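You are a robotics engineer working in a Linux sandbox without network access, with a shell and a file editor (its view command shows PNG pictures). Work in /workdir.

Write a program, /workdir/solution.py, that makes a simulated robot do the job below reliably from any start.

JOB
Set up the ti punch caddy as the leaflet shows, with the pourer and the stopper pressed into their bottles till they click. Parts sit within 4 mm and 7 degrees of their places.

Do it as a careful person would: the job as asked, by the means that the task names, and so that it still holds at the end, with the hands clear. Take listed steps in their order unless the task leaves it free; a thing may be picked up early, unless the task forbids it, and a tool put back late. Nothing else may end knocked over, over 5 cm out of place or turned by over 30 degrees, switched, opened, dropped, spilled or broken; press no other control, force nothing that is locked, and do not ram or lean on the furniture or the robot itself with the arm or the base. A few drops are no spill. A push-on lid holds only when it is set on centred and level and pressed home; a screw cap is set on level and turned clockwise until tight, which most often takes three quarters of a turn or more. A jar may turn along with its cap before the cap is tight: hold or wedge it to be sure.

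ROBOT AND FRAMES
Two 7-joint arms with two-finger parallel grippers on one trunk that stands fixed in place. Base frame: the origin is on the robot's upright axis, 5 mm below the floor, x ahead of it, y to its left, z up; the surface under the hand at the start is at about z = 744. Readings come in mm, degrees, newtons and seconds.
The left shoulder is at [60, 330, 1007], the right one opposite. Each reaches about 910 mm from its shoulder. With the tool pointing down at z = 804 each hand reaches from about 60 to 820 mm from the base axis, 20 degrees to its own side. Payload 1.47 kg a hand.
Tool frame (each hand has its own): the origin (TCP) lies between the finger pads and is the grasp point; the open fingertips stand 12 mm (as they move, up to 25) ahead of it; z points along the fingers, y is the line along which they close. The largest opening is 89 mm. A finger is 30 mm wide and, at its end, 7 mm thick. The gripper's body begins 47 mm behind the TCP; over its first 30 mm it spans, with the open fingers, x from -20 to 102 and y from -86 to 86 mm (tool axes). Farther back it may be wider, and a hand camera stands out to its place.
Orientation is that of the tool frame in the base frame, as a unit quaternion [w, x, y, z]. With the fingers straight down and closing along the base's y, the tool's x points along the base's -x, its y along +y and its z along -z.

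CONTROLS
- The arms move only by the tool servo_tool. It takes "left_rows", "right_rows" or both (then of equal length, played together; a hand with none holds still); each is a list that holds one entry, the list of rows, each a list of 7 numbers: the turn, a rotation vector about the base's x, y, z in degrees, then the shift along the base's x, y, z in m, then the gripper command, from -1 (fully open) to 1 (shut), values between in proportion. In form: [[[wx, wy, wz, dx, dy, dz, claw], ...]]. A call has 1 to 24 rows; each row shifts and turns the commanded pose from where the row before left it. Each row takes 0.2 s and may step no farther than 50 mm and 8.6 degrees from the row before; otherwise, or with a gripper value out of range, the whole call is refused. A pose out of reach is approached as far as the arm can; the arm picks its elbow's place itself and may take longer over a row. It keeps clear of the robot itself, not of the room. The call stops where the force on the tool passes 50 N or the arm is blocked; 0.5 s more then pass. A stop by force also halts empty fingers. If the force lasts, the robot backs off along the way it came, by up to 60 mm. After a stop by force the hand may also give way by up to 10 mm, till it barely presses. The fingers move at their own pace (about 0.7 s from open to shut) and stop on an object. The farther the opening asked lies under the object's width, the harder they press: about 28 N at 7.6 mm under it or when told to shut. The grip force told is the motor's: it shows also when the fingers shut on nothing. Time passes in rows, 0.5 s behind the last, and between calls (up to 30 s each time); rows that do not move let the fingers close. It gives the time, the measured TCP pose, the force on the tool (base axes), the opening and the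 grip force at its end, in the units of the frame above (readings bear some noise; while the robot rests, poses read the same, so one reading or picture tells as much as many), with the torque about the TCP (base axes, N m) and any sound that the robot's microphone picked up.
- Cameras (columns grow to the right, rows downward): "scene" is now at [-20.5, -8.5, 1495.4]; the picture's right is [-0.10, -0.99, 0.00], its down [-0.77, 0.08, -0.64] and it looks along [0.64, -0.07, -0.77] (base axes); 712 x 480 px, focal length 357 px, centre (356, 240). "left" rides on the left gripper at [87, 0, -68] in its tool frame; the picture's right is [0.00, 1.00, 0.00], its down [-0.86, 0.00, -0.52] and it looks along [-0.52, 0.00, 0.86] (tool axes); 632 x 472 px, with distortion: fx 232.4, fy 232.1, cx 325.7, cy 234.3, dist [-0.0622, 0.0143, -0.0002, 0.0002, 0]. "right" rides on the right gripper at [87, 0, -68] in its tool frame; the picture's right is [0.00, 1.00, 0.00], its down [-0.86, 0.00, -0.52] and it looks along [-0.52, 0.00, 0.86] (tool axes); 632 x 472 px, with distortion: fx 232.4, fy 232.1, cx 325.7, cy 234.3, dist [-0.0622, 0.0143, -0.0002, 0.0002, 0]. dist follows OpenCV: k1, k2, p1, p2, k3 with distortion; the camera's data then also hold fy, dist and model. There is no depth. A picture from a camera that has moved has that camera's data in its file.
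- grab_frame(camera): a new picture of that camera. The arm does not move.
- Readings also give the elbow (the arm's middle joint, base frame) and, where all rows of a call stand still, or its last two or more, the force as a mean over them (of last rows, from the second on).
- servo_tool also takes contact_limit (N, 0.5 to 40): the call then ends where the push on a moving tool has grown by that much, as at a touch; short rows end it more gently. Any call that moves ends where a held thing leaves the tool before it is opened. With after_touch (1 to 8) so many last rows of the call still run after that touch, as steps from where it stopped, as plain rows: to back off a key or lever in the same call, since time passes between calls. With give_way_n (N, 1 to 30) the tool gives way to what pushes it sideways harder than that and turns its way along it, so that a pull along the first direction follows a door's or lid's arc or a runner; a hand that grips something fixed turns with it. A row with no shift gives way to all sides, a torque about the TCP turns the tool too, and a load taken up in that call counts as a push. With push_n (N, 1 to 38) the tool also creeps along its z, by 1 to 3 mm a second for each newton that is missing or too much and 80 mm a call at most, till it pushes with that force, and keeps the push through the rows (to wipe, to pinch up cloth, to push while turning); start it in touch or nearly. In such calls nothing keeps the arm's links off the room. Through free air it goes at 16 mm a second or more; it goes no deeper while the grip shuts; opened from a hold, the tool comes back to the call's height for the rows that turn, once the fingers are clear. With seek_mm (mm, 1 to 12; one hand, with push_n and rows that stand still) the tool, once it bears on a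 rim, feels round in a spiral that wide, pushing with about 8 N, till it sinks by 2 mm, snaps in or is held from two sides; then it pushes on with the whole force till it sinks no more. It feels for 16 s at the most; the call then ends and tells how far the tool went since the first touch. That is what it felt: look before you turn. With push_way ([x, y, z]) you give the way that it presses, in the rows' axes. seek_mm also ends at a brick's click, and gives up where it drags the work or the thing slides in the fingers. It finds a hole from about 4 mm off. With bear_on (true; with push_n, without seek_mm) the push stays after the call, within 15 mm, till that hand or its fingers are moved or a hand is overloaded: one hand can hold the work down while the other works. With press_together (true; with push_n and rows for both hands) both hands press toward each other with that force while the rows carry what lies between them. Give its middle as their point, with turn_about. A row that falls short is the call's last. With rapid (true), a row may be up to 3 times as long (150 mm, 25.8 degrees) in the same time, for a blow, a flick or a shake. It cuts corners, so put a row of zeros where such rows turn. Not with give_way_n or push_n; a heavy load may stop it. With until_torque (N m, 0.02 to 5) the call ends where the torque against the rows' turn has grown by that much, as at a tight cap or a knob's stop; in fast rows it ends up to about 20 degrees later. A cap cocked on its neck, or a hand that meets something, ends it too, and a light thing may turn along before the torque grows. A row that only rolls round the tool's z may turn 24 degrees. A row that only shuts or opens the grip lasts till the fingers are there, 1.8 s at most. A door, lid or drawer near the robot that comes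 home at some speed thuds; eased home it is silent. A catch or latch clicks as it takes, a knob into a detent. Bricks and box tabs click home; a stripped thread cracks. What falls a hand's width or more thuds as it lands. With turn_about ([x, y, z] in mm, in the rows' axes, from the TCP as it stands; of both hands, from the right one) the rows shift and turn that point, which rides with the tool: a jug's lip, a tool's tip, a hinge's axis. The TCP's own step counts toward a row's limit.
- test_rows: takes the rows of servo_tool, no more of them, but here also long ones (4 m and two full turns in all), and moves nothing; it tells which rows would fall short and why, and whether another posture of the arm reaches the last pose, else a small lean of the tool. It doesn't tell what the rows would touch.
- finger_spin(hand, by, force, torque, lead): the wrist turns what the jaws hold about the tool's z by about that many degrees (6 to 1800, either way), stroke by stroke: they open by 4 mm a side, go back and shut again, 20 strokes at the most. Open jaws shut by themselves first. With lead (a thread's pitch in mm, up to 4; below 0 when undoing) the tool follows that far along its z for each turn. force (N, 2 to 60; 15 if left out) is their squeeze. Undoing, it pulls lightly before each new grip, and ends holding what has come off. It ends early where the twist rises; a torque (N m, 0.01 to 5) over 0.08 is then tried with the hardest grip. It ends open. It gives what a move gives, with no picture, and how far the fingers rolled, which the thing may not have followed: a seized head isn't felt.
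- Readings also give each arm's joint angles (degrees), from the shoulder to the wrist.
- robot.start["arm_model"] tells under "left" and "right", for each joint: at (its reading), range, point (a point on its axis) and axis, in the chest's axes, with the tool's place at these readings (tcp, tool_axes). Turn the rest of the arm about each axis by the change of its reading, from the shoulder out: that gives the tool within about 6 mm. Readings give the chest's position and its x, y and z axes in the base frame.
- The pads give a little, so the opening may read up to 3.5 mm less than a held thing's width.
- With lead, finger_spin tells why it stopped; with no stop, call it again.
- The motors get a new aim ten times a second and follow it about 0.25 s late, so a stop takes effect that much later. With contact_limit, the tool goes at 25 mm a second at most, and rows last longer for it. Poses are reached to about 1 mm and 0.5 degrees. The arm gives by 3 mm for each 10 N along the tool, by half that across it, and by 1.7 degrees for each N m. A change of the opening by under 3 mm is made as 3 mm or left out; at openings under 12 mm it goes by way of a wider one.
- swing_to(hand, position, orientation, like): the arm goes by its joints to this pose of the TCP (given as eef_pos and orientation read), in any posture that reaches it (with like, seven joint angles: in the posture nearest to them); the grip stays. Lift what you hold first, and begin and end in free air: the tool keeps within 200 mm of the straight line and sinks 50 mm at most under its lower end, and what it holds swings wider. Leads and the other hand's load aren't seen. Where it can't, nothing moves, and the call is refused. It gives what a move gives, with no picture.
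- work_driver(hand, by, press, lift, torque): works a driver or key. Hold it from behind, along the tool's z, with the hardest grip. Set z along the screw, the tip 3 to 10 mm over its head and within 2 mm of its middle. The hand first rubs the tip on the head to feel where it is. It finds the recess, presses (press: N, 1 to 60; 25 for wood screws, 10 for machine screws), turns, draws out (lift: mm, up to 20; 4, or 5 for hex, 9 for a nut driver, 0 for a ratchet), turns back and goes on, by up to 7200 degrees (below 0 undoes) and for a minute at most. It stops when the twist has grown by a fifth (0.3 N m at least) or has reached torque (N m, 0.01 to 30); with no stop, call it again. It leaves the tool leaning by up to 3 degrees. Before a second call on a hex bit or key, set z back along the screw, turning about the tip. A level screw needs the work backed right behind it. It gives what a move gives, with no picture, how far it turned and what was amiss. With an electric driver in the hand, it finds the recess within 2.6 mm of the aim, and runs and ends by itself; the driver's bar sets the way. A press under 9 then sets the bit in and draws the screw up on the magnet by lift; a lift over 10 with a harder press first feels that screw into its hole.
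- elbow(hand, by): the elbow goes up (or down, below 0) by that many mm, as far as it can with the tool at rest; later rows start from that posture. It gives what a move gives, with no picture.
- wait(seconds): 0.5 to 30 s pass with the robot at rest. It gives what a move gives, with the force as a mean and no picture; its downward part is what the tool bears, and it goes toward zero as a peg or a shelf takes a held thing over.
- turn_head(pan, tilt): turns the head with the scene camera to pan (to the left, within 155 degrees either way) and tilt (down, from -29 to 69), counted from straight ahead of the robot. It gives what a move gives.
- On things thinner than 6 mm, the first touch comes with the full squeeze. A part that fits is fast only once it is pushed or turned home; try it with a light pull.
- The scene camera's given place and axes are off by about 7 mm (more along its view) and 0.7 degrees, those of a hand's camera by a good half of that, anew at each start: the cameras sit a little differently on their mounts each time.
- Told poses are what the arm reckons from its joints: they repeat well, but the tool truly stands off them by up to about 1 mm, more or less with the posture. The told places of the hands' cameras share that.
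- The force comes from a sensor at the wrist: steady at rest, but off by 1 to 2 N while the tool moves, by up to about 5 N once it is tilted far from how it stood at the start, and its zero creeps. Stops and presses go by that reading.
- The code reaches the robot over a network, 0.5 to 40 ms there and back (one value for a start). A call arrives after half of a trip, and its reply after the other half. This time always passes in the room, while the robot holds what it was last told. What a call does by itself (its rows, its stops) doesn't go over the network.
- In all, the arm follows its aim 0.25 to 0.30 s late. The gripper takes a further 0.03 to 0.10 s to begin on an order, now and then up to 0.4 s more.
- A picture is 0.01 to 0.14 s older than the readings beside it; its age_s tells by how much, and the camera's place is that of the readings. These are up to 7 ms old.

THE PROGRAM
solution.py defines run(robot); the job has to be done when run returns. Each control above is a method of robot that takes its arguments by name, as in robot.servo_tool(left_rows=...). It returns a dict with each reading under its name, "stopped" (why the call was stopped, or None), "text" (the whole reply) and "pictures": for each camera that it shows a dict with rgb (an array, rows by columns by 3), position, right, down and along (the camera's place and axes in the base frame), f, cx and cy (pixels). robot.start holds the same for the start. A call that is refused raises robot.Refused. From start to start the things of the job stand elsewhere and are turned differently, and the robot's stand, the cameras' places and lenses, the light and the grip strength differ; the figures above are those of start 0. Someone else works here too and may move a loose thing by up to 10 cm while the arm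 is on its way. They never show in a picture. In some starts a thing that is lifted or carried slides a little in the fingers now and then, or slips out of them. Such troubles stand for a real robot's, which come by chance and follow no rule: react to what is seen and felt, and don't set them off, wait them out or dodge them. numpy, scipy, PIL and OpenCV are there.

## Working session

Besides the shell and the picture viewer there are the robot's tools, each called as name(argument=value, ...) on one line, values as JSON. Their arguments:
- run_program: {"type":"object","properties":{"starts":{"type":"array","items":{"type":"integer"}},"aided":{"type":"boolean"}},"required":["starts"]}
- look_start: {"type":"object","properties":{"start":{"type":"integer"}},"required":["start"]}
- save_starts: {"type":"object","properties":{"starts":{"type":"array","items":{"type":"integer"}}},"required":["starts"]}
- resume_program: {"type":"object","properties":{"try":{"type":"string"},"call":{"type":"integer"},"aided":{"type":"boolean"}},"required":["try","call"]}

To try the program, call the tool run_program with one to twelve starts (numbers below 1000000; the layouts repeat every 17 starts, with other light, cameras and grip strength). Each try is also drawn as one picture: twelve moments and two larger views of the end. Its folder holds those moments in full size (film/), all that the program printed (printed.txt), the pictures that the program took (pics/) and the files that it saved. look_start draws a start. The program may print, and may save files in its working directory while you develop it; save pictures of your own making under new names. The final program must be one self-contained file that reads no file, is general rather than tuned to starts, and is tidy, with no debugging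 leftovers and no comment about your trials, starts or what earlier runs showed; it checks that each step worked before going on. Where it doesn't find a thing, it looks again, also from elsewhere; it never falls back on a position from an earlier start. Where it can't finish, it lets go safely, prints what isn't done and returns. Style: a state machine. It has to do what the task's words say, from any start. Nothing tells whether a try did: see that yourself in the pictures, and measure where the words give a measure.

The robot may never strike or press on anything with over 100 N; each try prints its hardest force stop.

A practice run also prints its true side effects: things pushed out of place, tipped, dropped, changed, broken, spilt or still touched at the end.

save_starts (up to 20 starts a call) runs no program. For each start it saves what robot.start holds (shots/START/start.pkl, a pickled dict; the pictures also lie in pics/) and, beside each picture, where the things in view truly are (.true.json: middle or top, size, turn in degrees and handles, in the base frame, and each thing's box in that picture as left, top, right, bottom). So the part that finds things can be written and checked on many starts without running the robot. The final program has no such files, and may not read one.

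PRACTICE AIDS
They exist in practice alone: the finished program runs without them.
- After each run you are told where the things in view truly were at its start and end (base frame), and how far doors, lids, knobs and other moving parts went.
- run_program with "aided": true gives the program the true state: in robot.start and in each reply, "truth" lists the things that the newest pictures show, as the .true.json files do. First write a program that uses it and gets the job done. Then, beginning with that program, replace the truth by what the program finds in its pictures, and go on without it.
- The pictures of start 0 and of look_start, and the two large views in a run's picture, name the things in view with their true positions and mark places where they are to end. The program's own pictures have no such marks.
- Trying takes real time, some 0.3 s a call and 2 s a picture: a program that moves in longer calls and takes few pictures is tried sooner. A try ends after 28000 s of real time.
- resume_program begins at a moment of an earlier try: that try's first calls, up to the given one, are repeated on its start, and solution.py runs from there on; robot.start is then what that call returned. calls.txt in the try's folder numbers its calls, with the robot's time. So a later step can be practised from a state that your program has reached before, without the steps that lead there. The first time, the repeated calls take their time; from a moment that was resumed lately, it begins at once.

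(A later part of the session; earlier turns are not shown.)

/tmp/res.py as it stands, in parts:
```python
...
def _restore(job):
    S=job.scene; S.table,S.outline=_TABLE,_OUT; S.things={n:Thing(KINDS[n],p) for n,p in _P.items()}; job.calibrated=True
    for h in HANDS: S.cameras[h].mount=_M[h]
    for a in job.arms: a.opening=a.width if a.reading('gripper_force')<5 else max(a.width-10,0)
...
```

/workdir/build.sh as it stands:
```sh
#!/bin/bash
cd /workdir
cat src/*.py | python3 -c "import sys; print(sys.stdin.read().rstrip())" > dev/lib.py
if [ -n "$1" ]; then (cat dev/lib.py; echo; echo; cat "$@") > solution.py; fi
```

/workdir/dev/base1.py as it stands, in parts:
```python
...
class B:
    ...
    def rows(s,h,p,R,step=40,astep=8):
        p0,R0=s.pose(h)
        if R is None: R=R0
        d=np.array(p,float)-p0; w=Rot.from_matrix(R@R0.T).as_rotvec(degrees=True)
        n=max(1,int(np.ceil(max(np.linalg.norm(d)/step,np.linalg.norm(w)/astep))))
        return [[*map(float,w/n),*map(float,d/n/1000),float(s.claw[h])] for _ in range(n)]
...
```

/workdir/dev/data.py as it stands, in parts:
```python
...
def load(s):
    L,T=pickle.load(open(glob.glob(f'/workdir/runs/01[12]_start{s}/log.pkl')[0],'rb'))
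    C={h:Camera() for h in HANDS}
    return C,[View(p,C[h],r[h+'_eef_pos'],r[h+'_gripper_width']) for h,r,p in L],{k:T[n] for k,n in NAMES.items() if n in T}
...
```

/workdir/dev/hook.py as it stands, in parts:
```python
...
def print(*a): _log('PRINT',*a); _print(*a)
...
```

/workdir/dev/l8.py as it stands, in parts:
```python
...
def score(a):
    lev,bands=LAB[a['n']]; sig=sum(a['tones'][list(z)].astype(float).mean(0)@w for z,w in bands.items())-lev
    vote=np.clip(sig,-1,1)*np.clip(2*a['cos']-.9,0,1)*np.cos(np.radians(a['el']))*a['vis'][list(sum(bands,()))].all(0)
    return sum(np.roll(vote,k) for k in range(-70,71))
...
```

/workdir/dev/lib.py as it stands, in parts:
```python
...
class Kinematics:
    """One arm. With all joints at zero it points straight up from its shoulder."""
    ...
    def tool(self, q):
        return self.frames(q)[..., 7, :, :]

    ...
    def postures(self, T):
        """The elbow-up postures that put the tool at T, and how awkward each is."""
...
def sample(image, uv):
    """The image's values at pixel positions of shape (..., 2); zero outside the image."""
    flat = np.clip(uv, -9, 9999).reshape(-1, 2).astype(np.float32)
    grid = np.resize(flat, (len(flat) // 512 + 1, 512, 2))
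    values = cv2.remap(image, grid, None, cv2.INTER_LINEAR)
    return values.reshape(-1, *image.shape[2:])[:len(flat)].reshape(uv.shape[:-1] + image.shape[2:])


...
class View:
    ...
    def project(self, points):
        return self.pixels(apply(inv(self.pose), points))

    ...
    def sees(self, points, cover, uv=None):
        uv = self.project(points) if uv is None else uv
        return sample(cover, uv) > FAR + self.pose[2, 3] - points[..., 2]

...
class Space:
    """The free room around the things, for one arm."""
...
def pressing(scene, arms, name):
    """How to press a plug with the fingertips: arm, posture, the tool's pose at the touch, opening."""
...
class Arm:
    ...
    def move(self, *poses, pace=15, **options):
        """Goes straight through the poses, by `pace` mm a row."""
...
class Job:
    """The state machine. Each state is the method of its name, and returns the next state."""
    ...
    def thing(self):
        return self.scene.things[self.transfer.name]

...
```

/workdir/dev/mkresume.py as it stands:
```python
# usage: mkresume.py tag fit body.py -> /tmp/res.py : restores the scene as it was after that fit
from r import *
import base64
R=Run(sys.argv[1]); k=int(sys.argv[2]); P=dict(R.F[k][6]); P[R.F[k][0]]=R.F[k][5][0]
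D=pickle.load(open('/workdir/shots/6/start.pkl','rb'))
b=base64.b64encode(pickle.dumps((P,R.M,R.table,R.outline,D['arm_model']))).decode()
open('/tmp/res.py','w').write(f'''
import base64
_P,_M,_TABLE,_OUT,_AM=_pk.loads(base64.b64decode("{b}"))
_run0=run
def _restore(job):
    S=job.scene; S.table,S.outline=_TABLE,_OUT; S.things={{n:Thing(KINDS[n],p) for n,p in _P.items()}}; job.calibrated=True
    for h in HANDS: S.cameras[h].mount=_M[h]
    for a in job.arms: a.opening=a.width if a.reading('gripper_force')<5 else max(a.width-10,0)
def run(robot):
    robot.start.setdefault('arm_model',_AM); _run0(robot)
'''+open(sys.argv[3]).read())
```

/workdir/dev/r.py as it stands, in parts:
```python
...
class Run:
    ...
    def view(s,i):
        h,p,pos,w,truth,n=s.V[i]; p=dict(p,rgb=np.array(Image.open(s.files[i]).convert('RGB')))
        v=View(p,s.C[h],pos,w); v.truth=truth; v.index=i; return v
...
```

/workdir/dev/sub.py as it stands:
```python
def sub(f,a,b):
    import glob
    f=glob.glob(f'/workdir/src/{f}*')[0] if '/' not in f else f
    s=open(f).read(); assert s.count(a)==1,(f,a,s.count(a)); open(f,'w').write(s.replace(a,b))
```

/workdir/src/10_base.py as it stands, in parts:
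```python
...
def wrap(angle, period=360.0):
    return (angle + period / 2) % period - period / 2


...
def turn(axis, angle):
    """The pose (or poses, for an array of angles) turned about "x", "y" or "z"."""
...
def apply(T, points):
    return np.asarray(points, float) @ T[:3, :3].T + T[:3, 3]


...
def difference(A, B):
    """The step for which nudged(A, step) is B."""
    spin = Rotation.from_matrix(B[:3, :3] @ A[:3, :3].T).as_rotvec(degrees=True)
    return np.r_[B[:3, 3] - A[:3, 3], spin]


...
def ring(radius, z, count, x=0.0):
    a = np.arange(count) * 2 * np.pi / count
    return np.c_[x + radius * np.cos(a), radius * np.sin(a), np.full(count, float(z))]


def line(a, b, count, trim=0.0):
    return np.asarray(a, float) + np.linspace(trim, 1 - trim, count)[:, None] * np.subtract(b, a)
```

```bash
cd /workdir/dev; python3 - <<'E'
from sub import sub
sub('35','''# Cues of a label: within `arc` degrees of its middle, the weighted sum of a tone over some heights
# exceeds a level by about `spread`. Each is (arc, tone, weights by height, level, spread).
RUM_LABEL = [(70, 2, {49: 1, 52: 1, 39: -1, 43: -1}, 0.55, 0.45), (70, 2, {86.5: 1, 92: -1}, 0.25, 0.22)]
SYRUP_LABEL = [(70, 1, {30: -1, 40: -1, 46: -1, 62: -1}, 0.35, 0.5),
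               (54, 2, {46: 1.5, 61: 1.5, 52: -1, 54: -1, 56: -1}, 0.22, 0.25)]
''','''# A label spans LABEL_ARC to either side of its bottle's -y. It is told from the glass by the tones
# at some heights, weighted as here: on the label their sum exceeds LABEL_LEVEL.
LABEL_ARC, LABEL_LEVEL = 70, 0.27
RUM_LABEL = {39: (-1.2, 0, -1.4), 43: (-1.2, 0, -1.4), 49: (0, 0, 1.15), 52: (0, 0, 1.15)}
SYRUP_LABEL = dict.fromkeys((32, 42, 47), (0.47, -1.4, 0.83))
''')
sub('35',"the radius and the cues of a label that faces -y","the radius and the weights of its label")
sub('50','''        radius, cues = thing.kind.label''','''        radius, weights = thing.kind.label''')
sub('50','''            for arc, tone, rows, level, spread in cues:
                points = apply(pose, np.stack([ring(radius, z, 360) for z in rows]))
                signal = np.array(list(rows.values())) @ sample(view.tones[tone], view.project(points))
                vote = np.clip((signal - level) / spread, -1, 1) * facing * view.sees(points, cover).all(0)
                score += sum(np.roll(vote, k) for k in range(-arc, arc + 1))
        best = score.argmax()
        thing.pose = thing.pose @ turn("z", (best + 90) * score.any())
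        return score[best] - score[np.abs(wrap(np.arange(360) - best)) > 9].max() > 3''','''            points = apply(pose, np.stack([ring(radius, z, 360) for z in weights]))
            tones = sample(np.dstack(view.tones), view.project(points))
            signal = np.einsum("zat,zt->a", tones, list(weights.values())) - LABEL_LEVEL
            vote = np.clip(signal, -1, 1) * facing * view.sees(points, cover).all(0)
            score += sum(np.roll(vote, 90 + k) for k in range(-LABEL_ARC, LABEL_ARC + 1))
        best = np.argmax(score - 0.02 * np.abs(wrap(np.arange(360))))
        thing.pose = thing.pose @ turn("z", best)
        return score[best] - score[np.abs(wrap(np.arange(360) - best)) > 9].max() > 2.5''')
sub('35','(-30, -150, -60, -120)','(-25, -155)')
sub('35','(-30, -60, -120, -150)','(-25, -155)')
E
../build.sh; cd ..; ./L 5 'INSERT stick' 400 | grep -vE 'swing' | awk '/fit/{if($0~/met 0.[5-9]/||c++%8==0)print;next}{print}' | cut -c1-140 | head -50; cd dev; python3 r.py 8:36,48,140 4:109,177,124 13:75,85
```

```text
[326 459s] INSERT stick
[328 460s] fit 133 stick [58] d [ 0.1 0.2 0.3 -0. 0.1 0. ] met 0.45 ev 0.18 E [-0.8 -0.6 -0.5] yaw -35 tilt 0/1
[328 460s] fit 141 stick [58] d [-0.8 2.6 -0.6 1. 0.1 -0.8] met 0.46 ev 0.24 E [-4.8 -4. -2.5] yaw -36 tilt 14/1
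[328 460s] fit 148 stick [58] d [ 2.9 -1.1 3.3 0.1 -1.3 0.3] met 0.51 ev 0.07 E [2.2 0.4 0.3] yaw -34 tilt 15/1
[328 460s] fit 150 stick [58] d [ 1.3 4.4 -1.6 0.9 0.1 -0.2] met 0.43 ev 0.25 E [-3.9 -3.1 -9.3] yaw -35 tilt 14/1
[328 460s] fit 158 stick [58] d [-3.8 -4.7 0.3 -1.3 1.1 -0.7] met 0.47 ev 0.12 E [1.8 2.1 3.7] yaw -36 tilt 2/1
[329 462s] servo r [ 0.6 1.5 -7.9] p [715.6 -111.1 936.0] f [-0.2 0.4 -0.3] w 7.2 
[330 464s] servo r [ 0. 0. -39.5] c3 p [715.6 -111.1 926.0] f [-0.4 0.3 -0.1] w 7.2 TOUCH
[331 466s] servo r [ 0.5 0.4 -29.6] c4 p [715.6 -111.0 898.4] f [-1.2 -0.4 3.3] w 7.2 
[331 466s] RELEASE stick
[332 468s] servo r [0. 0. 0.] p [715.6 -111.3 895.7] f [-0.6 -0.1 0.1] w 23.0 
[333 469s] servo r [-10. -11.5 3.2] p [705.9 -123.2 899.1] f [-0.4 0.6 -0.5] w 23.0 
[334 470s] servo r [-25.6 -30.1 9.9] p [680.2 -152.8 909.2] f [-0.6 0.6 -0.2] w 23.0 
[334 470s] INSPECT stick
[341 476s] fit 164 stick [59 60] d [-0.5 -0.4 1. 0. -0.3 0. ] met 0.57 ev 0.16 E [-0. 1.1 1.3] yaw -35 tilt 3/3
[341 476s] fit 165 stick [59 60] d [ 0.2 -0.2 0.6 -0.3 -0.9 0. ] met 0.51 ev 0.18 E [3.5 4.2 0.9] yaw -35 tilt 2/3
[341 476s] fit 168 stick [59 60] d [ 0.4 -0.3 -0.7 0.4 0.3 -0. ] met 0.32 ev 0.11 E [-2.1 7.5 -0.3] yaw -35 tilt 2/3
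[341 476s] fit 176 stick [59 60] d [-0.1 0. 0.1 0.1 0. 0. ] met 0.27 ev 0.07 E [ 0.8 15.2 0.1] yaw -35 tilt 5/3
[341 476s] fit 184 stick [59 60] d [ 1.4 -0.4 -0.8 -0. -0. 1.6] met 0.42 ev 0.12 E [ 2.2 5.8 -0.4] yaw -43 tilt 0/3
[346 484s] fit 191 stick [59 60 61] d [-0.4 -0.7 1.1 0.1 -0.3 0. ] met 0.53 ev 0.18 E [-0.1 0.7 1.4] yaw -35 tilt 3/3
[346 484s] fit 193 stick [59 60 61] d [-0.7 0. -0.4 0.3 0.3 -0. ] met 0.35 ev 0.29 E [ 4.6 8. -0.1] yaw -35 tilt 3/3
[346 484s] fit 201 stick [59 60 61] d [-1. -0.2 -0.2 -0.2 0.5 0. ] met 0.31 ev 0.24 E [ 8.6 10.8 -0.3] yaw -35 tilt 6/3
[346 484s] fit 209 stick [59 60 61] d [-0.1 -1.6 0.3 -0.3 0. -0. ] met 0.33 ev 0.35 E [0.8 4.9 0.7] yaw -35 tilt 0/3
[353 495s] fit 217 stick [60 61 62] d [-0.8 -1.8 0.5 -0.3 0.2 0. ] met 0.41 ev 0.31 E [0.4 4.8 0.9] yaw -35 tilt 0/3
[353 495s] fit 218 stick [60 61 62] d [-0.4 -0.4 0.9 0.1 -0.3 0. ] met 0.53 ev 0.17 E [-0.1 1. 1.2] yaw -35 tilt 3/3
[353 495s] fit 226 stick [60 61 62] d [-1.3 1.1 0.6 0.4 0.3 -0. ] met 0.22 ev 0.24 E [8. 1.9 0.5] yaw -35 tilt 6/3
[353 495s] fit 234 stick [60 61 62] d [-0. 1. -0.1 0.7 0.3 -0. ] met 0.22 ev 0.28 E [-6.6 1.4 -0.1] yaw -35 tilt 6/3
[353 495s] fit 242 stick [60 61 62] d [ 0.1 -0.8 0. -0.2 0.1 -2. ] met 0.38 ev 0.33 E [1.1 5.6 0.5] yaw -1 tilt 0/3
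[359 507s] fit 245 stick [61 62 63] d [-0.1 -0.4 0.5 0.1 -0.3 0. ] met 0.52 ev 0.31 E [0.2 1. 0.8] yaw -35 tilt 3/3
[359 507s] fit 251 stick [61 62 63] d [-2.5 1.3 -0.7 0.4 0.8 -0. ] met 0.36 ev 0.31 E [-0.4 -2.3 -0.7] yaw -35 tilt 6/3
[359 507s] fit 259 stick [61 62 63] d [ 1.1 -0.3 -0.7 -0.1 -0.3 -0. ] met 0.21 ev 0.17 E [-6.5 10.5 -0.8] yaw -35 tilt 6/3
[359 507s] fit 267 stick [61 62 63] d [-0.3 -0.2 -0.2 0.1 0.1 0.1] met 0.37 ev 0.34 E [0.7 5.7 0.2] yaw -57 tilt 0/3
[359 507s] PRINT inspect: the stick does not show in its seat
[359 507s] RECOVER stick
[359 507s] SURVEY stick
[361 516s] servo r [0. 0. 0.] p [659.9 -430.0 1109.6] f [0.5 0.3 0.1] w 88.9 
[374 528s] servo l [0. 0. 0.] p [660.4 429.8 1110.2] f [0.2 0.0 0.1] w 88.9 
[385 536s] fit 273 rum [69 70 71] d [ 0.2 -0.2 -0.8 0. -0.1 -0. ] met 0.96 ev 0.54 E [-0.6 1.4 -1.1] yaw -0 tilt 0/0
[385 536s] fit 274 syrup [69 70 71] d [-1.1 0.5 -1.8 0.1 0. 0. ] met 0.83 ev 0.50 E [-0.2 0.8 -0.1] yaw -1 tilt 0/0
[385 536s] fit 275 lime [69 70 71] d [ 0.7 -1. 1. 0. -0. -0. ] met 0.93 ev 1.00 E [-0.1 3.5 1.8] yaw 70 tilt 0/0
[385 536s] fit 276 stopper [69 70 71] d [-1.1 1.7 -0.7 0. -0. -0. ] met 0.93 ev 0.54 E [-0.3 0.9 -0.7] yaw -165 tilt 0/0
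[385 536s] fit 277 pourer [69 70 71] d [-0.5 0.5 -1. 0.1 0.1 -0. ] met 0.78 ev 0.41 E [-0.4 1.3 -0.3] yaw 8 tilt 0/0
[385 536s] fit 278 stick [69 70 71] d [-0.6 -2.1 0.7 0.2 0. 0. ] met 0.50 ev 0.29 E [0.7 3.3 1. ] yaw -35 tilt 0/3
[385 536s] fit 279 stick [69 70 71] d [-0.6 -1.2 0.8 0.5 0. 0. ] met 0.50 ev 0.30 E [0.8 3.7 1.1] yaw -35 tilt 0/3
[385 536s] fit 280 stick [69 70 71] d [ 0.3 -0.1 0.9 0.4 -0.5 0. ] met 0.59 ev 0.27 E [0.8 0.4 1.1] yaw -35 tilt 3/3
[385 536s] fit 281 stick [69 70 71] d [-0.7 -0.3 -0. 0.6 -0.4 0. ] met 0.55 ev 0.31 E [4. 2. 0.2] yaw -35 tilt 3/3
[385 536s] fit 284 stick [69 70 71] d [ 1.5 0.2 0.1 1.9 -0. -0. ] met 0.47 ev 0.30 E [-1.1 5. 0.3] yaw -35 tilt 2/3
[385 536s] fit 285 stick [69 70 71] d [ 0.6 0.8 0.1 1. 0.6 -0. ] met 0.59 ev 0.30 E [-1. 2.6 0.3] yaw -35 tilt 3/3
[385 536s] fit 286 stick [69 70 71] d [-0.9 0.9 0.6 -0.5 0.5 -0. ] met 0.56 ev 0.29 E [ 1.4 -1.6 0.6] yaw -35 tilt 5/3
[385 536s] fit 287 stick [69 70 71] d [-0.5 1.6 1.8 0.1 -1.1 -0. ] met 0.56 ev 0.30 E [ 3.6 -0.8 1.8] yaw -35 tilt 5/3
```

View /tmp/a.png

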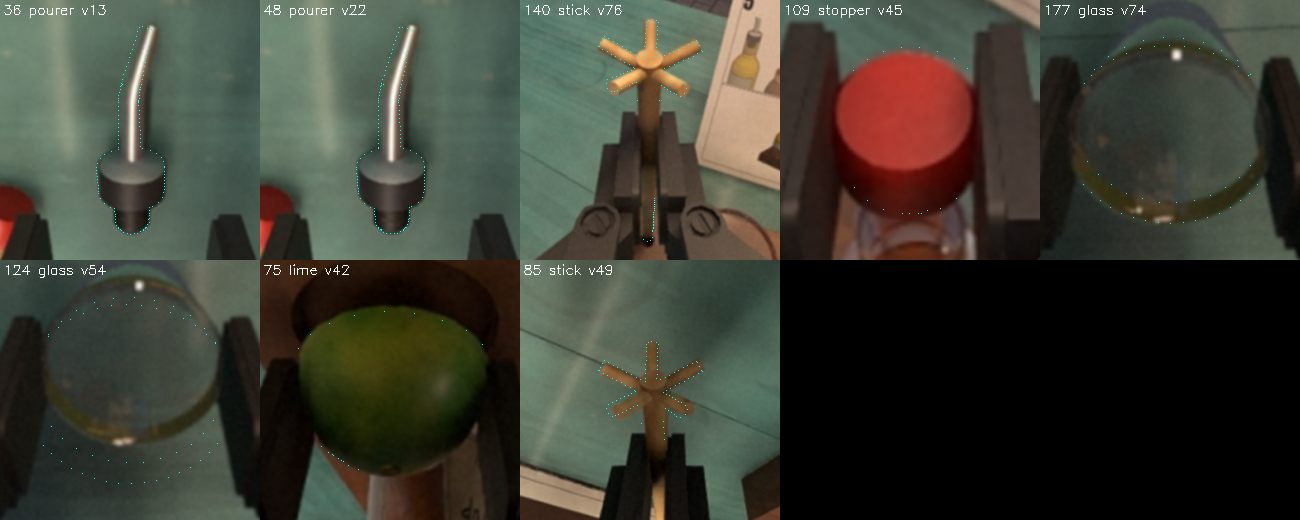

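```bash
cd /workdir/dev; cat > /tmp/body.py <<'E'
def _exp(job):
    _restore(job); arm=job.arms[0]; R=job.robot.r
    a2, posture, touch, opening = pressing(job.scene, job.arms, 'pourer')
    route=Space(job.scene,arm).route(arm.joints,posture,arm.width)
    print(arm.joints); print(np.array(route))
    q=arm.joints; poses=[]
    for stop in route: poses+=list(arm.kinematics.tool(line(q,stop,6)[1:])); q=stop
    rows=[[*map(float,d[3:]),*map(float,d[:3]/1000),.7] for d in (difference(a,b) for a,b in zip([arm.pose]+poses,poses))]
    o=R.test_rows(left_rows=[rows]); print({k:v for k,v in o.items() if k!='pictures'})
    for stop in route:
        T=arm.kinematics.tool(line(arm.joints,stop,6)[1:]); arm.move(*T,pace=25); print(arm.joints,difference(arm.pose,T[-1]))
Job.run=_exp
E
python3 mkresume.py 022_start5 60 /tmp/body.py; cd ..; ./build.sh dev/hook.py /tmp/res.py; grep -h ' swing ' runs/022_*/log.txt | awk '{print $5}' | sort -n | uniq -c | tr '\n' ' '; grep -h REFUSED runs/022_*/log.txt | cut -c1-250; python3 -c "
import pickle; print(pickle.load(open('/workdir/shots/0/start.pkl','rb'))['arm_model']['left']['range'])"
```

```text
    261 0.0     400 1.0     141 2.0      57 3.0      28 4.0      11 5.0       5 6.0       3 7.0       2 8.0       2 9.0       1 10.0       4 11.0       3 12.0       1 13.0       1 70.0       1 161.0 [198 265s] REFUSED it found no way there; nothing moved [-20.4  51.1  15.7 114.5 -30.1 -70.8  -3.2] [718.4 298.9 924.9]
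[324 451s] REFUSED it found no way there; nothing moved [ 16.7  23.2  -7.2 126.5 -34.3 -35.4 -20.8] [ 659.  -108.6  943.9]
[495 632s] REFUSED it found no way there; nothing moved [ 30.6  23.9  -3.4 116.5  75.4 -57.1 -39.2] [ 647.9  294.7 1031.6]
[[-175.0, 175.0], [-116.0, 118.0], [-175.0, 175.0], [-3.0, 181.0], [-175.0, 175.0], [-95.0, 178.0], [-175.0, 175.0]]
```

resume_program(try="022_start5", call=145)

```text
start 5: the program ran to its end; ended at 214 s after 5 calls; force stops 0; side effects: none; picture: runs/023_start5/film.png
truly, at the start (base frame, mm): punch caddy middle [742.0, 46.0, 765.0], turned -95.0 degrees; small rum bottle middle [848.0, 77.0, 831.0], turned 34.0 degrees; small syrup bottle middle [715.0, -193.0, 808.0], turned 154.0 degrees; serving lime middle [557.0, 80.0, 758.0], turned 144.0 degrees; small punch glass middle [746.0, 319.0, 781.0], turned 96.0 degrees; forked swizzle stick middle [557.0, -125.0, 754.0], turned 158.0 degrees; rum pourer middle [592.0, -262.0, 758.0], turned 100.0 degrees; syrup stopper middle [581.0, -167.0, 758.0], turned 148.0 degrees; drying block middle [632.0, 21.0, 761.0], turned -94.0 degrees
truly, at the end (base frame, mm): punch caddy middle [742.0, 46.0, 765.0], turned -95.0 degrees; small rum bottle middle [752.0, 167.0, 845.0], turned -95.0 degrees; small syrup bottle middle [715.0, -193.0, 808.0], turned 154.0 degrees; serving lime middle [557.0, 80.0, 758.0], turned 144.0 degrees; small punch glass middle [746.0, 319.0, 781.0], turned 96.0 degrees; forked swizzle stick middle [557.0, -125.0, 754.0], turned 158.0 degrees; rum pourer middle [752.0, 168.0, 953.0], turned -95.0 degrees; syrup stopper middle [581.0, -167.0, 758.0], turned 148.0 degrees; drying block middle [632.0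, 21.0, 761.0], turned -94.0 degrees; leaflet middle [1024.0, 19.0, 878.0], turned -100.0 degrees
[  -5.4   62.9  -13.9   53.4 -100.   -65.9   74.1]
[[ -4.4  47.8 -13.1  88.7 -76.4 -73.3  42.7]
 [  6.6  52.5 -11.1 106.9 -33.6 -89.9  17.9]
 [ 19.4  45.2  -3.3 120.    7.4 -84.    6.6]
 [ 34.   32.9   1.3 114.4  58.3 -55.  -28.9]]
{'stopped': None, 'text': 'every row is in reach', 'every row is in reach': ''}
[-11.5  46.8  -3.2  89.6 -80.9 -68.6  40.7] [ 0.3 -0.1  0.3  0.1  0.2  0. ]
[ -9.4  52.    8.9 108.8 -41.7 -83.1   6.2] [ 0.   0.8  0.3  0.2  0.1 -0.1]
[  0.4  47.4  19.6 119.7   1.5 -85.1  -9.1] [ 0.3  0.4  0.4 -0.4  0.1  0.1]
[ 13.1  36.6  26.7 112.4  54.3 -64.7 -38.2] [-0.   1.   0.4 -0.3  0.2  0.2]
time 214 calls 4 pics 0 cpu 0
```

```bash
cd /workdir; grep -B4 -A3 -E ' swing . 70.0' runs/022_*/log.txt | cut -c1-150; grep -hE ' swing . (9|1[0-3]).0' runs/022_*/log.txt | cut -c1-100; ./L 5 'PRINT press' 120 | grep -E 'pourer' | cut -c1-140 | head
```

```text
runs/022_start5/log.txt-[90 125s]   fit 43 pourer [18] d [ 0.   0.7 -0.1 -0.  -0.  -0. ] met 0.48 ev 0.63 TRUE-err [-1.4  2.1 -0.4] yaw 2 tilt 90/90
runs/022_start5/log.txt-[90 125s]   fit 44 pourer [18] d [ 2.1  0.7  1.2 -0.6 -0.1 -2.3] met 0.79 ev 0.60 TRUE-err [0.8 1.2 1. ] yaw 0 tilt 90/90
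runs/022_start5/log.txt-[90 125s] CARRY pourer
runs/022_start5/log.txt-[91 127s]     swing r 4.0  p [645.9, -93.0, 972.4] f [0.1, 0.3, -0.2] w 25.6 
runs/022_start5/log.txt:[92 131s]     swing r 70.0  p [741.5, 157.7, 971.7] f [-0.2, 0.4, -0.4] w 25.6 
runs/022_start5/log.txt-[93 133s]     swing r 0.0  p [742.1, 157.4, 1011.9] f [0.1, 0.4, -0.4] w 25.6 
runs/022_start5/log.txt-[94 135s]     swing r 1.0  p [741.6, 158.1, 972.0] f [-0.2, 0.3, -0.4] w 25.6 
runs/022_start5/log.txt-[94 135s] INSERT pourer
[187 238s]     swing r 10.0  p [501.9, -116.3, 961.2] f [0.2, -0.4, -0.4] w 88.8 
[117 156s]     swing l 9.0  p [670.4, 380.9, 1057.6] f [0.2, -1.5, 3.2] w 12.4 
[107 144s]     swing l 11.0  p [620.6, 261.4, 995.1] f [0.0, -0.7, 0.3] w 41.0 
[300 377s]     swing l 12.0  p [659.9, 429.9, 1110.1] f [-0.4, 0.0, 0.0] w 72.4 
[104 146s]     swing r 12.0  p [673.9, 129.4, 985.3] f [-0.3, 0.1, 0.1] w 41.0 
[149 217s]     swing l 11.0  p [660.3, 429.6, 1110.6] f [0.3, 0.2, 0.1] w 11.5 
[264 360s]     swing r 11.0  p [500.2, -55.7, 886.7] f [-0.7, 1.6, 0.2] w 67.3 
[408 576s]     swing r 11.0  p [664.9, -148.7, 976.6] f [0.3, 0.8, -0.3] w 23.0 
[429 611s]     swing r 13.0  p [661.2, -429.1, 1110.5] f [0.5, 0.2, -0.1] w 23.0 
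[293 377s]     swing r 9.0  p [577.4, -102.2, 996.0] f [0.0, -0.6, 0.0] w 39.2 
[457 587s]     swing l 12.0  p [660.5, 429.9, 1109.9] f [0.1, -0.1, 0.3] w 23.2 
```

```bash
cd /workdir/dev; python3 - <<'E'
from r import *
np.set_printoptions(precision=0,suppress=True)
R=Run('022_start5'); D=pickle.load(open('../shots/0/start.pkl','rb')); K=Kinematics(D['arm_model']['right'],D['chest position'])
for i in (18,19):
    Q,c=K.postures(R.view(i).tool); print(Q[np.argsort(c)[:40:8]],np.sort(c)[:40:8])
E
cd ..; ./L 5 'PRINT press' 70 | grep -v fit | cut -c1-130 | head -12; ./L 5 'PRINT press' 9999 | grep 'fit.*pourer' | cut -c1-130 | head -5
```

```text
[[  6.  22.   1. 114.  -1.  44.  -4.]
 [ -9.  23.  17. 114.  -9.  45.   2.]
 [-22.  25.  32. 114. -18.  46.   8.]
 [-33.  29.  44. 113. -27.  48.  14.]
 [-42.  35.  55. 112. -36.  52.  20.]] [0. 0. 0. 0. 0.]
[[ 31.  68.   0.  64. -18. -43.  10.]
 [ 34.  68.  -7.  63. -17. -44.  16.]
 [ 37.  69. -15.  63. -15. -45.  22.]
 [ 21.  69.  23.  66. -20. -41.  -9.]
 [ 18.  70.  30.  67. -20. -40. -15.]] [0. 0. 0. 0. 0.]
```

```bash
cd /workdir; grep -h -B1 -A1 seek_mm runs/022_*/log.txt | sed 's/  */ /g; s/stopped in row.*got/TOUCH/' | cut -c1-220; grep -h -B1 snap runs/022_*/log.txt | grep snap | sed 's/.* f \[//' | awk '{printf "%s ",$3}'; for s in 4 5 8 9 11 13; do echo; grep -E ' plan ' runs/022_start$s/log.txt | awk '{printf "%s%s ",$4,substr($5,1,1)}'; done
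```

```text
[771 973s] servo l [ -0. 0. -13.5] {'contact_limit': 3} p [715.0, 114.0, 796.5] f [-0.1, -0.4, 0.6] w 44.8 TOUCH
[772 981s] servo l [0. 0. 0.] {'seek_mm': 3} p [715.0, 111.4, 796.4] f [-0.4, 0.4, 1.5] w 44.8 stopped in row 2 (left hand): it sank and bears again, or is held from two sides; the commanded pose is now the measured one 
[772 981s] RELEASE lime
--
[243 318s] servo l [ 0. -0. -13.5] {'contact_limit': 3} p [729.0, 228.1, 801.8] f [0.6, -0.4, 0.6] w 46.4 TOUCH
[244 336s] servo l [0. 0. 0.] {'seek_mm': 3} p [728.8, 229.4, 801.5] f [-0.3, -2.2, 3.3] w 46.4 the left tool went since the first touch=[-0.3, 1.6, -0.1]
[244 336s] RELEASE lime
--
[276 348s] servo l [ 0. 0. -13.5] {'contact_limit': 3} p [742.7, 116.2, 795.5] f [0.0, -0.3, 0.5] w 44.3 TOUCH
[277 351s] servo l [0. 0. 0.] {'seek_mm': 3} p [742.3, 116.2, 796.0] f [1.5, -0.3, 0.0] w 44.3 stopped in row 2 (left hand): it sank and bears again, or is held from two sides; the commanded pose is now the measured one 
[277 351s] RELEASE lime
--
[279 378s] servo r [ -0. 0. -13.5] {'contact_limit': 3} p [737.8, 21.4, 811.4] f [-0.7, -0.1, 0.0] w 45.7 TOUCH
[280 395s] servo r [0. 0. 0.] {'seek_mm': 3} p [738.8, 18.6, 811.7] f [-2.4, -0.2, 3.2] w 45.7 the right tool went since the first touch=[1.2, -2.9, 0.5]
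[280 395s] RELEASE lime
--
[328 421s] servo l [ 0. 0. -13.5] {'contact_limit': 3} p [738.6, 176.3, 809.0] f [-0.5, 0.0, 0.9] w 44.4 TOUCH
[329 438s] servo l [0. 0. 0.] {'seek_mm': 3} p [736.5, 176.7, 810.1] f [-0.3, 0.1, 0.0] w 44.4 the left tool went since the first touch=[-2.4, 0.3, 1.1]
[329 438s] RELEASE lime
--
[219 274s] servo r [ 0. 0. -13.5] {'contact_limit': 3} p [758.1, -96.4, 812.2] f [0.0, 0.2, 1.3] w 41.6 TOUCH
[220 283s] servo r [0. 0. 0.] {'seek_mm': 3} p [754.8, -98.0, 810.5] f [0.4, 1.9, 2.6] w 41.6 stopped in row 2 (right hand): it sank and bears again, or is held from two sides; the commanded pose is now the measured one 
[220 283s] RELEASE lime
4.0] 27.2] 21.5] 23.7] 28.9] 19.9] 27.7] 21.2] 19.8] 19.5] 17.1] 4.4] 
ruml pourerl pourerl pourerl syrupr stopperr stopperr limel glassl glassl glassl stickl stickl stickr 
ruml ruml pourerr pourerl syrupr stopperr limer glassl stickr stickr stickl stickr 
ruml pourerr pourerr pourerr pourerr pourerl syrupl stopperr limel glassl stickl stickl 
ruml pourerl pourerl syrupr stopperl limer glassl stickr stickr stickr stickr 
rumr pourerl syrupr syrupl syrupl syrupl syrupl syrupl syrupl syrupl syrupl syrupl syrupl syrupl syrupl stopperr limel limel limel 
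ruml pourerl pourerl syrupl stopperr stopperl limel glassl stickl stickr stickl 
```

```bash
cd /workdir; ./L 11 'PLAN lime' 60 | grep -v swing | cut -c1-140 | head -42; grep -hE ' plan stick' runs/022_*/log.txt | cut -c1-130
```

```text
[750 946s] PLAN lime
[750 946s] plan lime left cost 0.4 w 51 165/-15 > -123/-15 [ 395.8 -238.7 731.3] [718.7 114.9 764.1]
[750 946s] REACH lime
[751 949s] servo l [0. 0. 0.] p [705.3 48.3 974.8] f [-0.8 -0.1 0.5] w 67.3 
[755 953s] fit 469 lime [170] d [-2.8 -1.8 0. -0. 0. 0. ] met 0.13 ev 0.10 E [-74. 13.6 -1.7] yaw 108 tilt 0/0
[755 953s] search lime [ 461. -255.1 731.4] 1.0
[755 953s] fit 470 lime [170] d [ 4. 1.8 -0. 0. 0. 0. ] met 0.84 ev 1.00 E [-2. 0.7 -1.6] yaw -180 tilt 0/0
[755 953s] fit 471 lime [170] d [-0. -0. -0. 0. 0. 0.] met 0.90 ev 1.00 E [-2. 0.7 -1.7] yaw -180 tilt 0/0
[755 953s] PLAN lime
[755 953s] plan lime left cost 0.7 w 51 -135/-15 > -105/-15 [ 465. -253.3 731.3] [718.7 114.9 764.1]
[755 953s] REACH lime
[758 957s] fit 472 lime [171] d [-0.6 -1.2 -0. 0. 0. 0. ] met 0.91 ev 1.00 E [-2.6 -0.5 -1.7] yaw -180 tilt 0/0
[758 957s] GRASP lime
[759 958s] servo l [ -4.3 -4.8 -18.9] p [469.1 -249.6 793.2] f [-0.4 0.3 0.0] w 67.3 
[760 960s] servo l [ -6.4 -6.4 -33.8] c4 p [462.8 -255.9 759.9] f [-0.5 0.2 0.1] w 67.3 
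[761 962s] servo l [0. 0. 0.] p [462.8 -255.8 760.0] f [-0.5 0.2 0.0] w 44.8 
[761 962s] LIFT lime
[762 963s] servo l [-0.4 -0.1 14.8] p [462.8 -255.9 774.3] f [-0.4 0.1 -0.5] w 44.8 
[764 964s] fit 473 lime [172] d [-0.4 -0. 0.7 0. 0. -0. ] met 0.71 ev 0.82 E [-1.9 -0.6 -1.7] yaw 179 tilt 0/0
[764 964s] fit 474 lime [172] d [-0.6 -0.3 0.7 -3.9 3.4 0.1] met 0.80 ev 0.88 E [-1.5 -0. -1.8] yaw 179 tilt 5/0
[764 964s] CARRY lime
[767 969s] INSERT lime
[769 970s] fit 475 lime [173] d [ 0.2 -0. -0.2 0. -0. -0. ] met 0.70 ev 0.71 E [-0.9 -2.6 -1.8] yaw 180 tilt 0/0
[769 970s] fit 476 lime [173] d [ 0.2 -0.3 -0.2 -3.9 0.7 0. ] met 0.84 ev 0.76 E [-0.8 -2. -1.9] yaw 180 tilt 4/0
[769 970s] fit 477 caddy [173] d [-2.3 0.4 0.7 0. 0. -0. ] met 0.67 ev 0.48 E [-1.7 0.2 -1.2] yaw -0 tilt 0/0
[770 971s] servo l [-2.7 1.2 -7.1] p [715.2 114.1 804.3] f [-0.5 0.1 -0.1] w 44.8 
[771 973s] servo l [ -0. 0. -13.5] c3 p [715.0 114.0 796.5] f [-0.1 -0.4 0.6] w 44.8 TOUCH
[772 981s] servo l [0. 0. 0.] {'seek_mm': 3} p [715.0 111.4 796.4] f [-0.4 0.4 1.5] w 44.8 it sank and bears again or is held from two sides
[772 981s] RELEASE lime
[773 982s] servo l [0. 0. 0.] p [715.0 111.4 796.4] f [-0.6 0.1 0.1] w 67.0 
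[774 983s] servo l [ 0.9 3.8 14.5] p [715.9 116.0 810.4] f [-0.7 0.2 0.2] w 67.0 
[775 984s] servo l [ 2.5 10.8 38.2] p [717.8 126.3 848.9] f [-0.8 0.1 -0.2] w 67.0 
[775 984s] INSPECT lime
[777 985s] fit 478 lime [174] d [-0.5 -0.1 1. 0. -0. -0. ] met 1.00 ev 0.99 E [-2.1 -0.8 -0.2] yaw 180 tilt 0/0
[777 985s] CHOOSE lime
[777 985s] PLAN glass
[777 985s] PRINT No way found to set the glass.
[777 985s] plan lime left cost 0.7 w 51 -105/-15 > -105/-15 [715.9 115.2 765.8] [716.4 115.3 764.8]
[777 985s] FINISH glass
[779 989s] PRINT Not done: glass stick.
[779 989s] PRINT time 989 calls 779 pics 175 cpu 81
[270 364s]   plan stick left cost 0.6 w 7 29/-12 > -22/75 [820.4  38.  741.8] [719.7 103.3 745.2]
[347 453s]   plan stick right cost 0.8 w 7 30/60 > 34/60 [719.1 104.  746.6] [721.4 103.5 745.3]
[369 484s]   plan stick left cost 0.8 w 7 -15/62 > -15/60 [721.  104.2 746.2] [721.4 103.5 745.3]
[383 472s]   plan stick left cost 0.2 w 7 87/-12 > -9/75 [451.3 155.2 735.6] [758.6 -10.8 738.4]
[410 505s]   plan stick left cost 0.8 w 7 -30/58 > -29/60 [758.3 -10.7 739. ] [759.8 -10.3 738.5]
[427 525s]   plan stick right cost 0.9 w 7 30/62 > 30/60 [760.3 -11.6 739.2] [759.8 -10.3 738.5]
[311 434s]   plan stick right cost 0.9 w 7 -22/-12 > 49/75 [ 647.4 -160.9  749.4] [728.  -97.4 753.3]
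[391 549s]   plan stick right cost 1.4 w 7 1/62 > 24/60 [730.1 -97.7 754.4] [729.4 -96.3 752.4]
[459 646s]   plan stick left cost 1.0 w 7 -30/63 > -23/60 [729.1 -98.2 752.6] [729.4 -96.4 752.4]
[476 668s]   plan stick right cost 0.9 w 7 16/58 > 19/60 [728.3 -97.3 753.8] [729.4 -96.4 752.4]
[355 469s]   plan stick left cost 0.6 w 7 -112/-12 > 27/75 [ 571.5 -189.5  747.7] [715.8 300.8 750.1]
[482 611s]   plan stick left cost 0.6 w 7 -113/-12 > 27/75 [ 568.6 -189.   747.6] [717.8 300.9 750.7]
[249 318s]   plan stick right cost 0.4 w 7 100/3 > -25/90 [514.  -71.  747.5] [ 741.8 -218.7  750.6]
[278 359s]   plan stick right cost 1.3 w 7 17/61 > 11/60 [ 739.5 -217.5  751.1] [ 741.8 -218.7  750.6]
[296 380s]   plan stick right cost 1.0 w 7 14/59 > 15/60 [ 740.2 -218.3  750.7] [ 741.8 -218.7  750.6]
[318 403s]   plan stick right cost 1.2 w 7 13/60 > 15/60 [ 740.2 -218.8  751. ] [ 741.8 -218.7  750.6]
```

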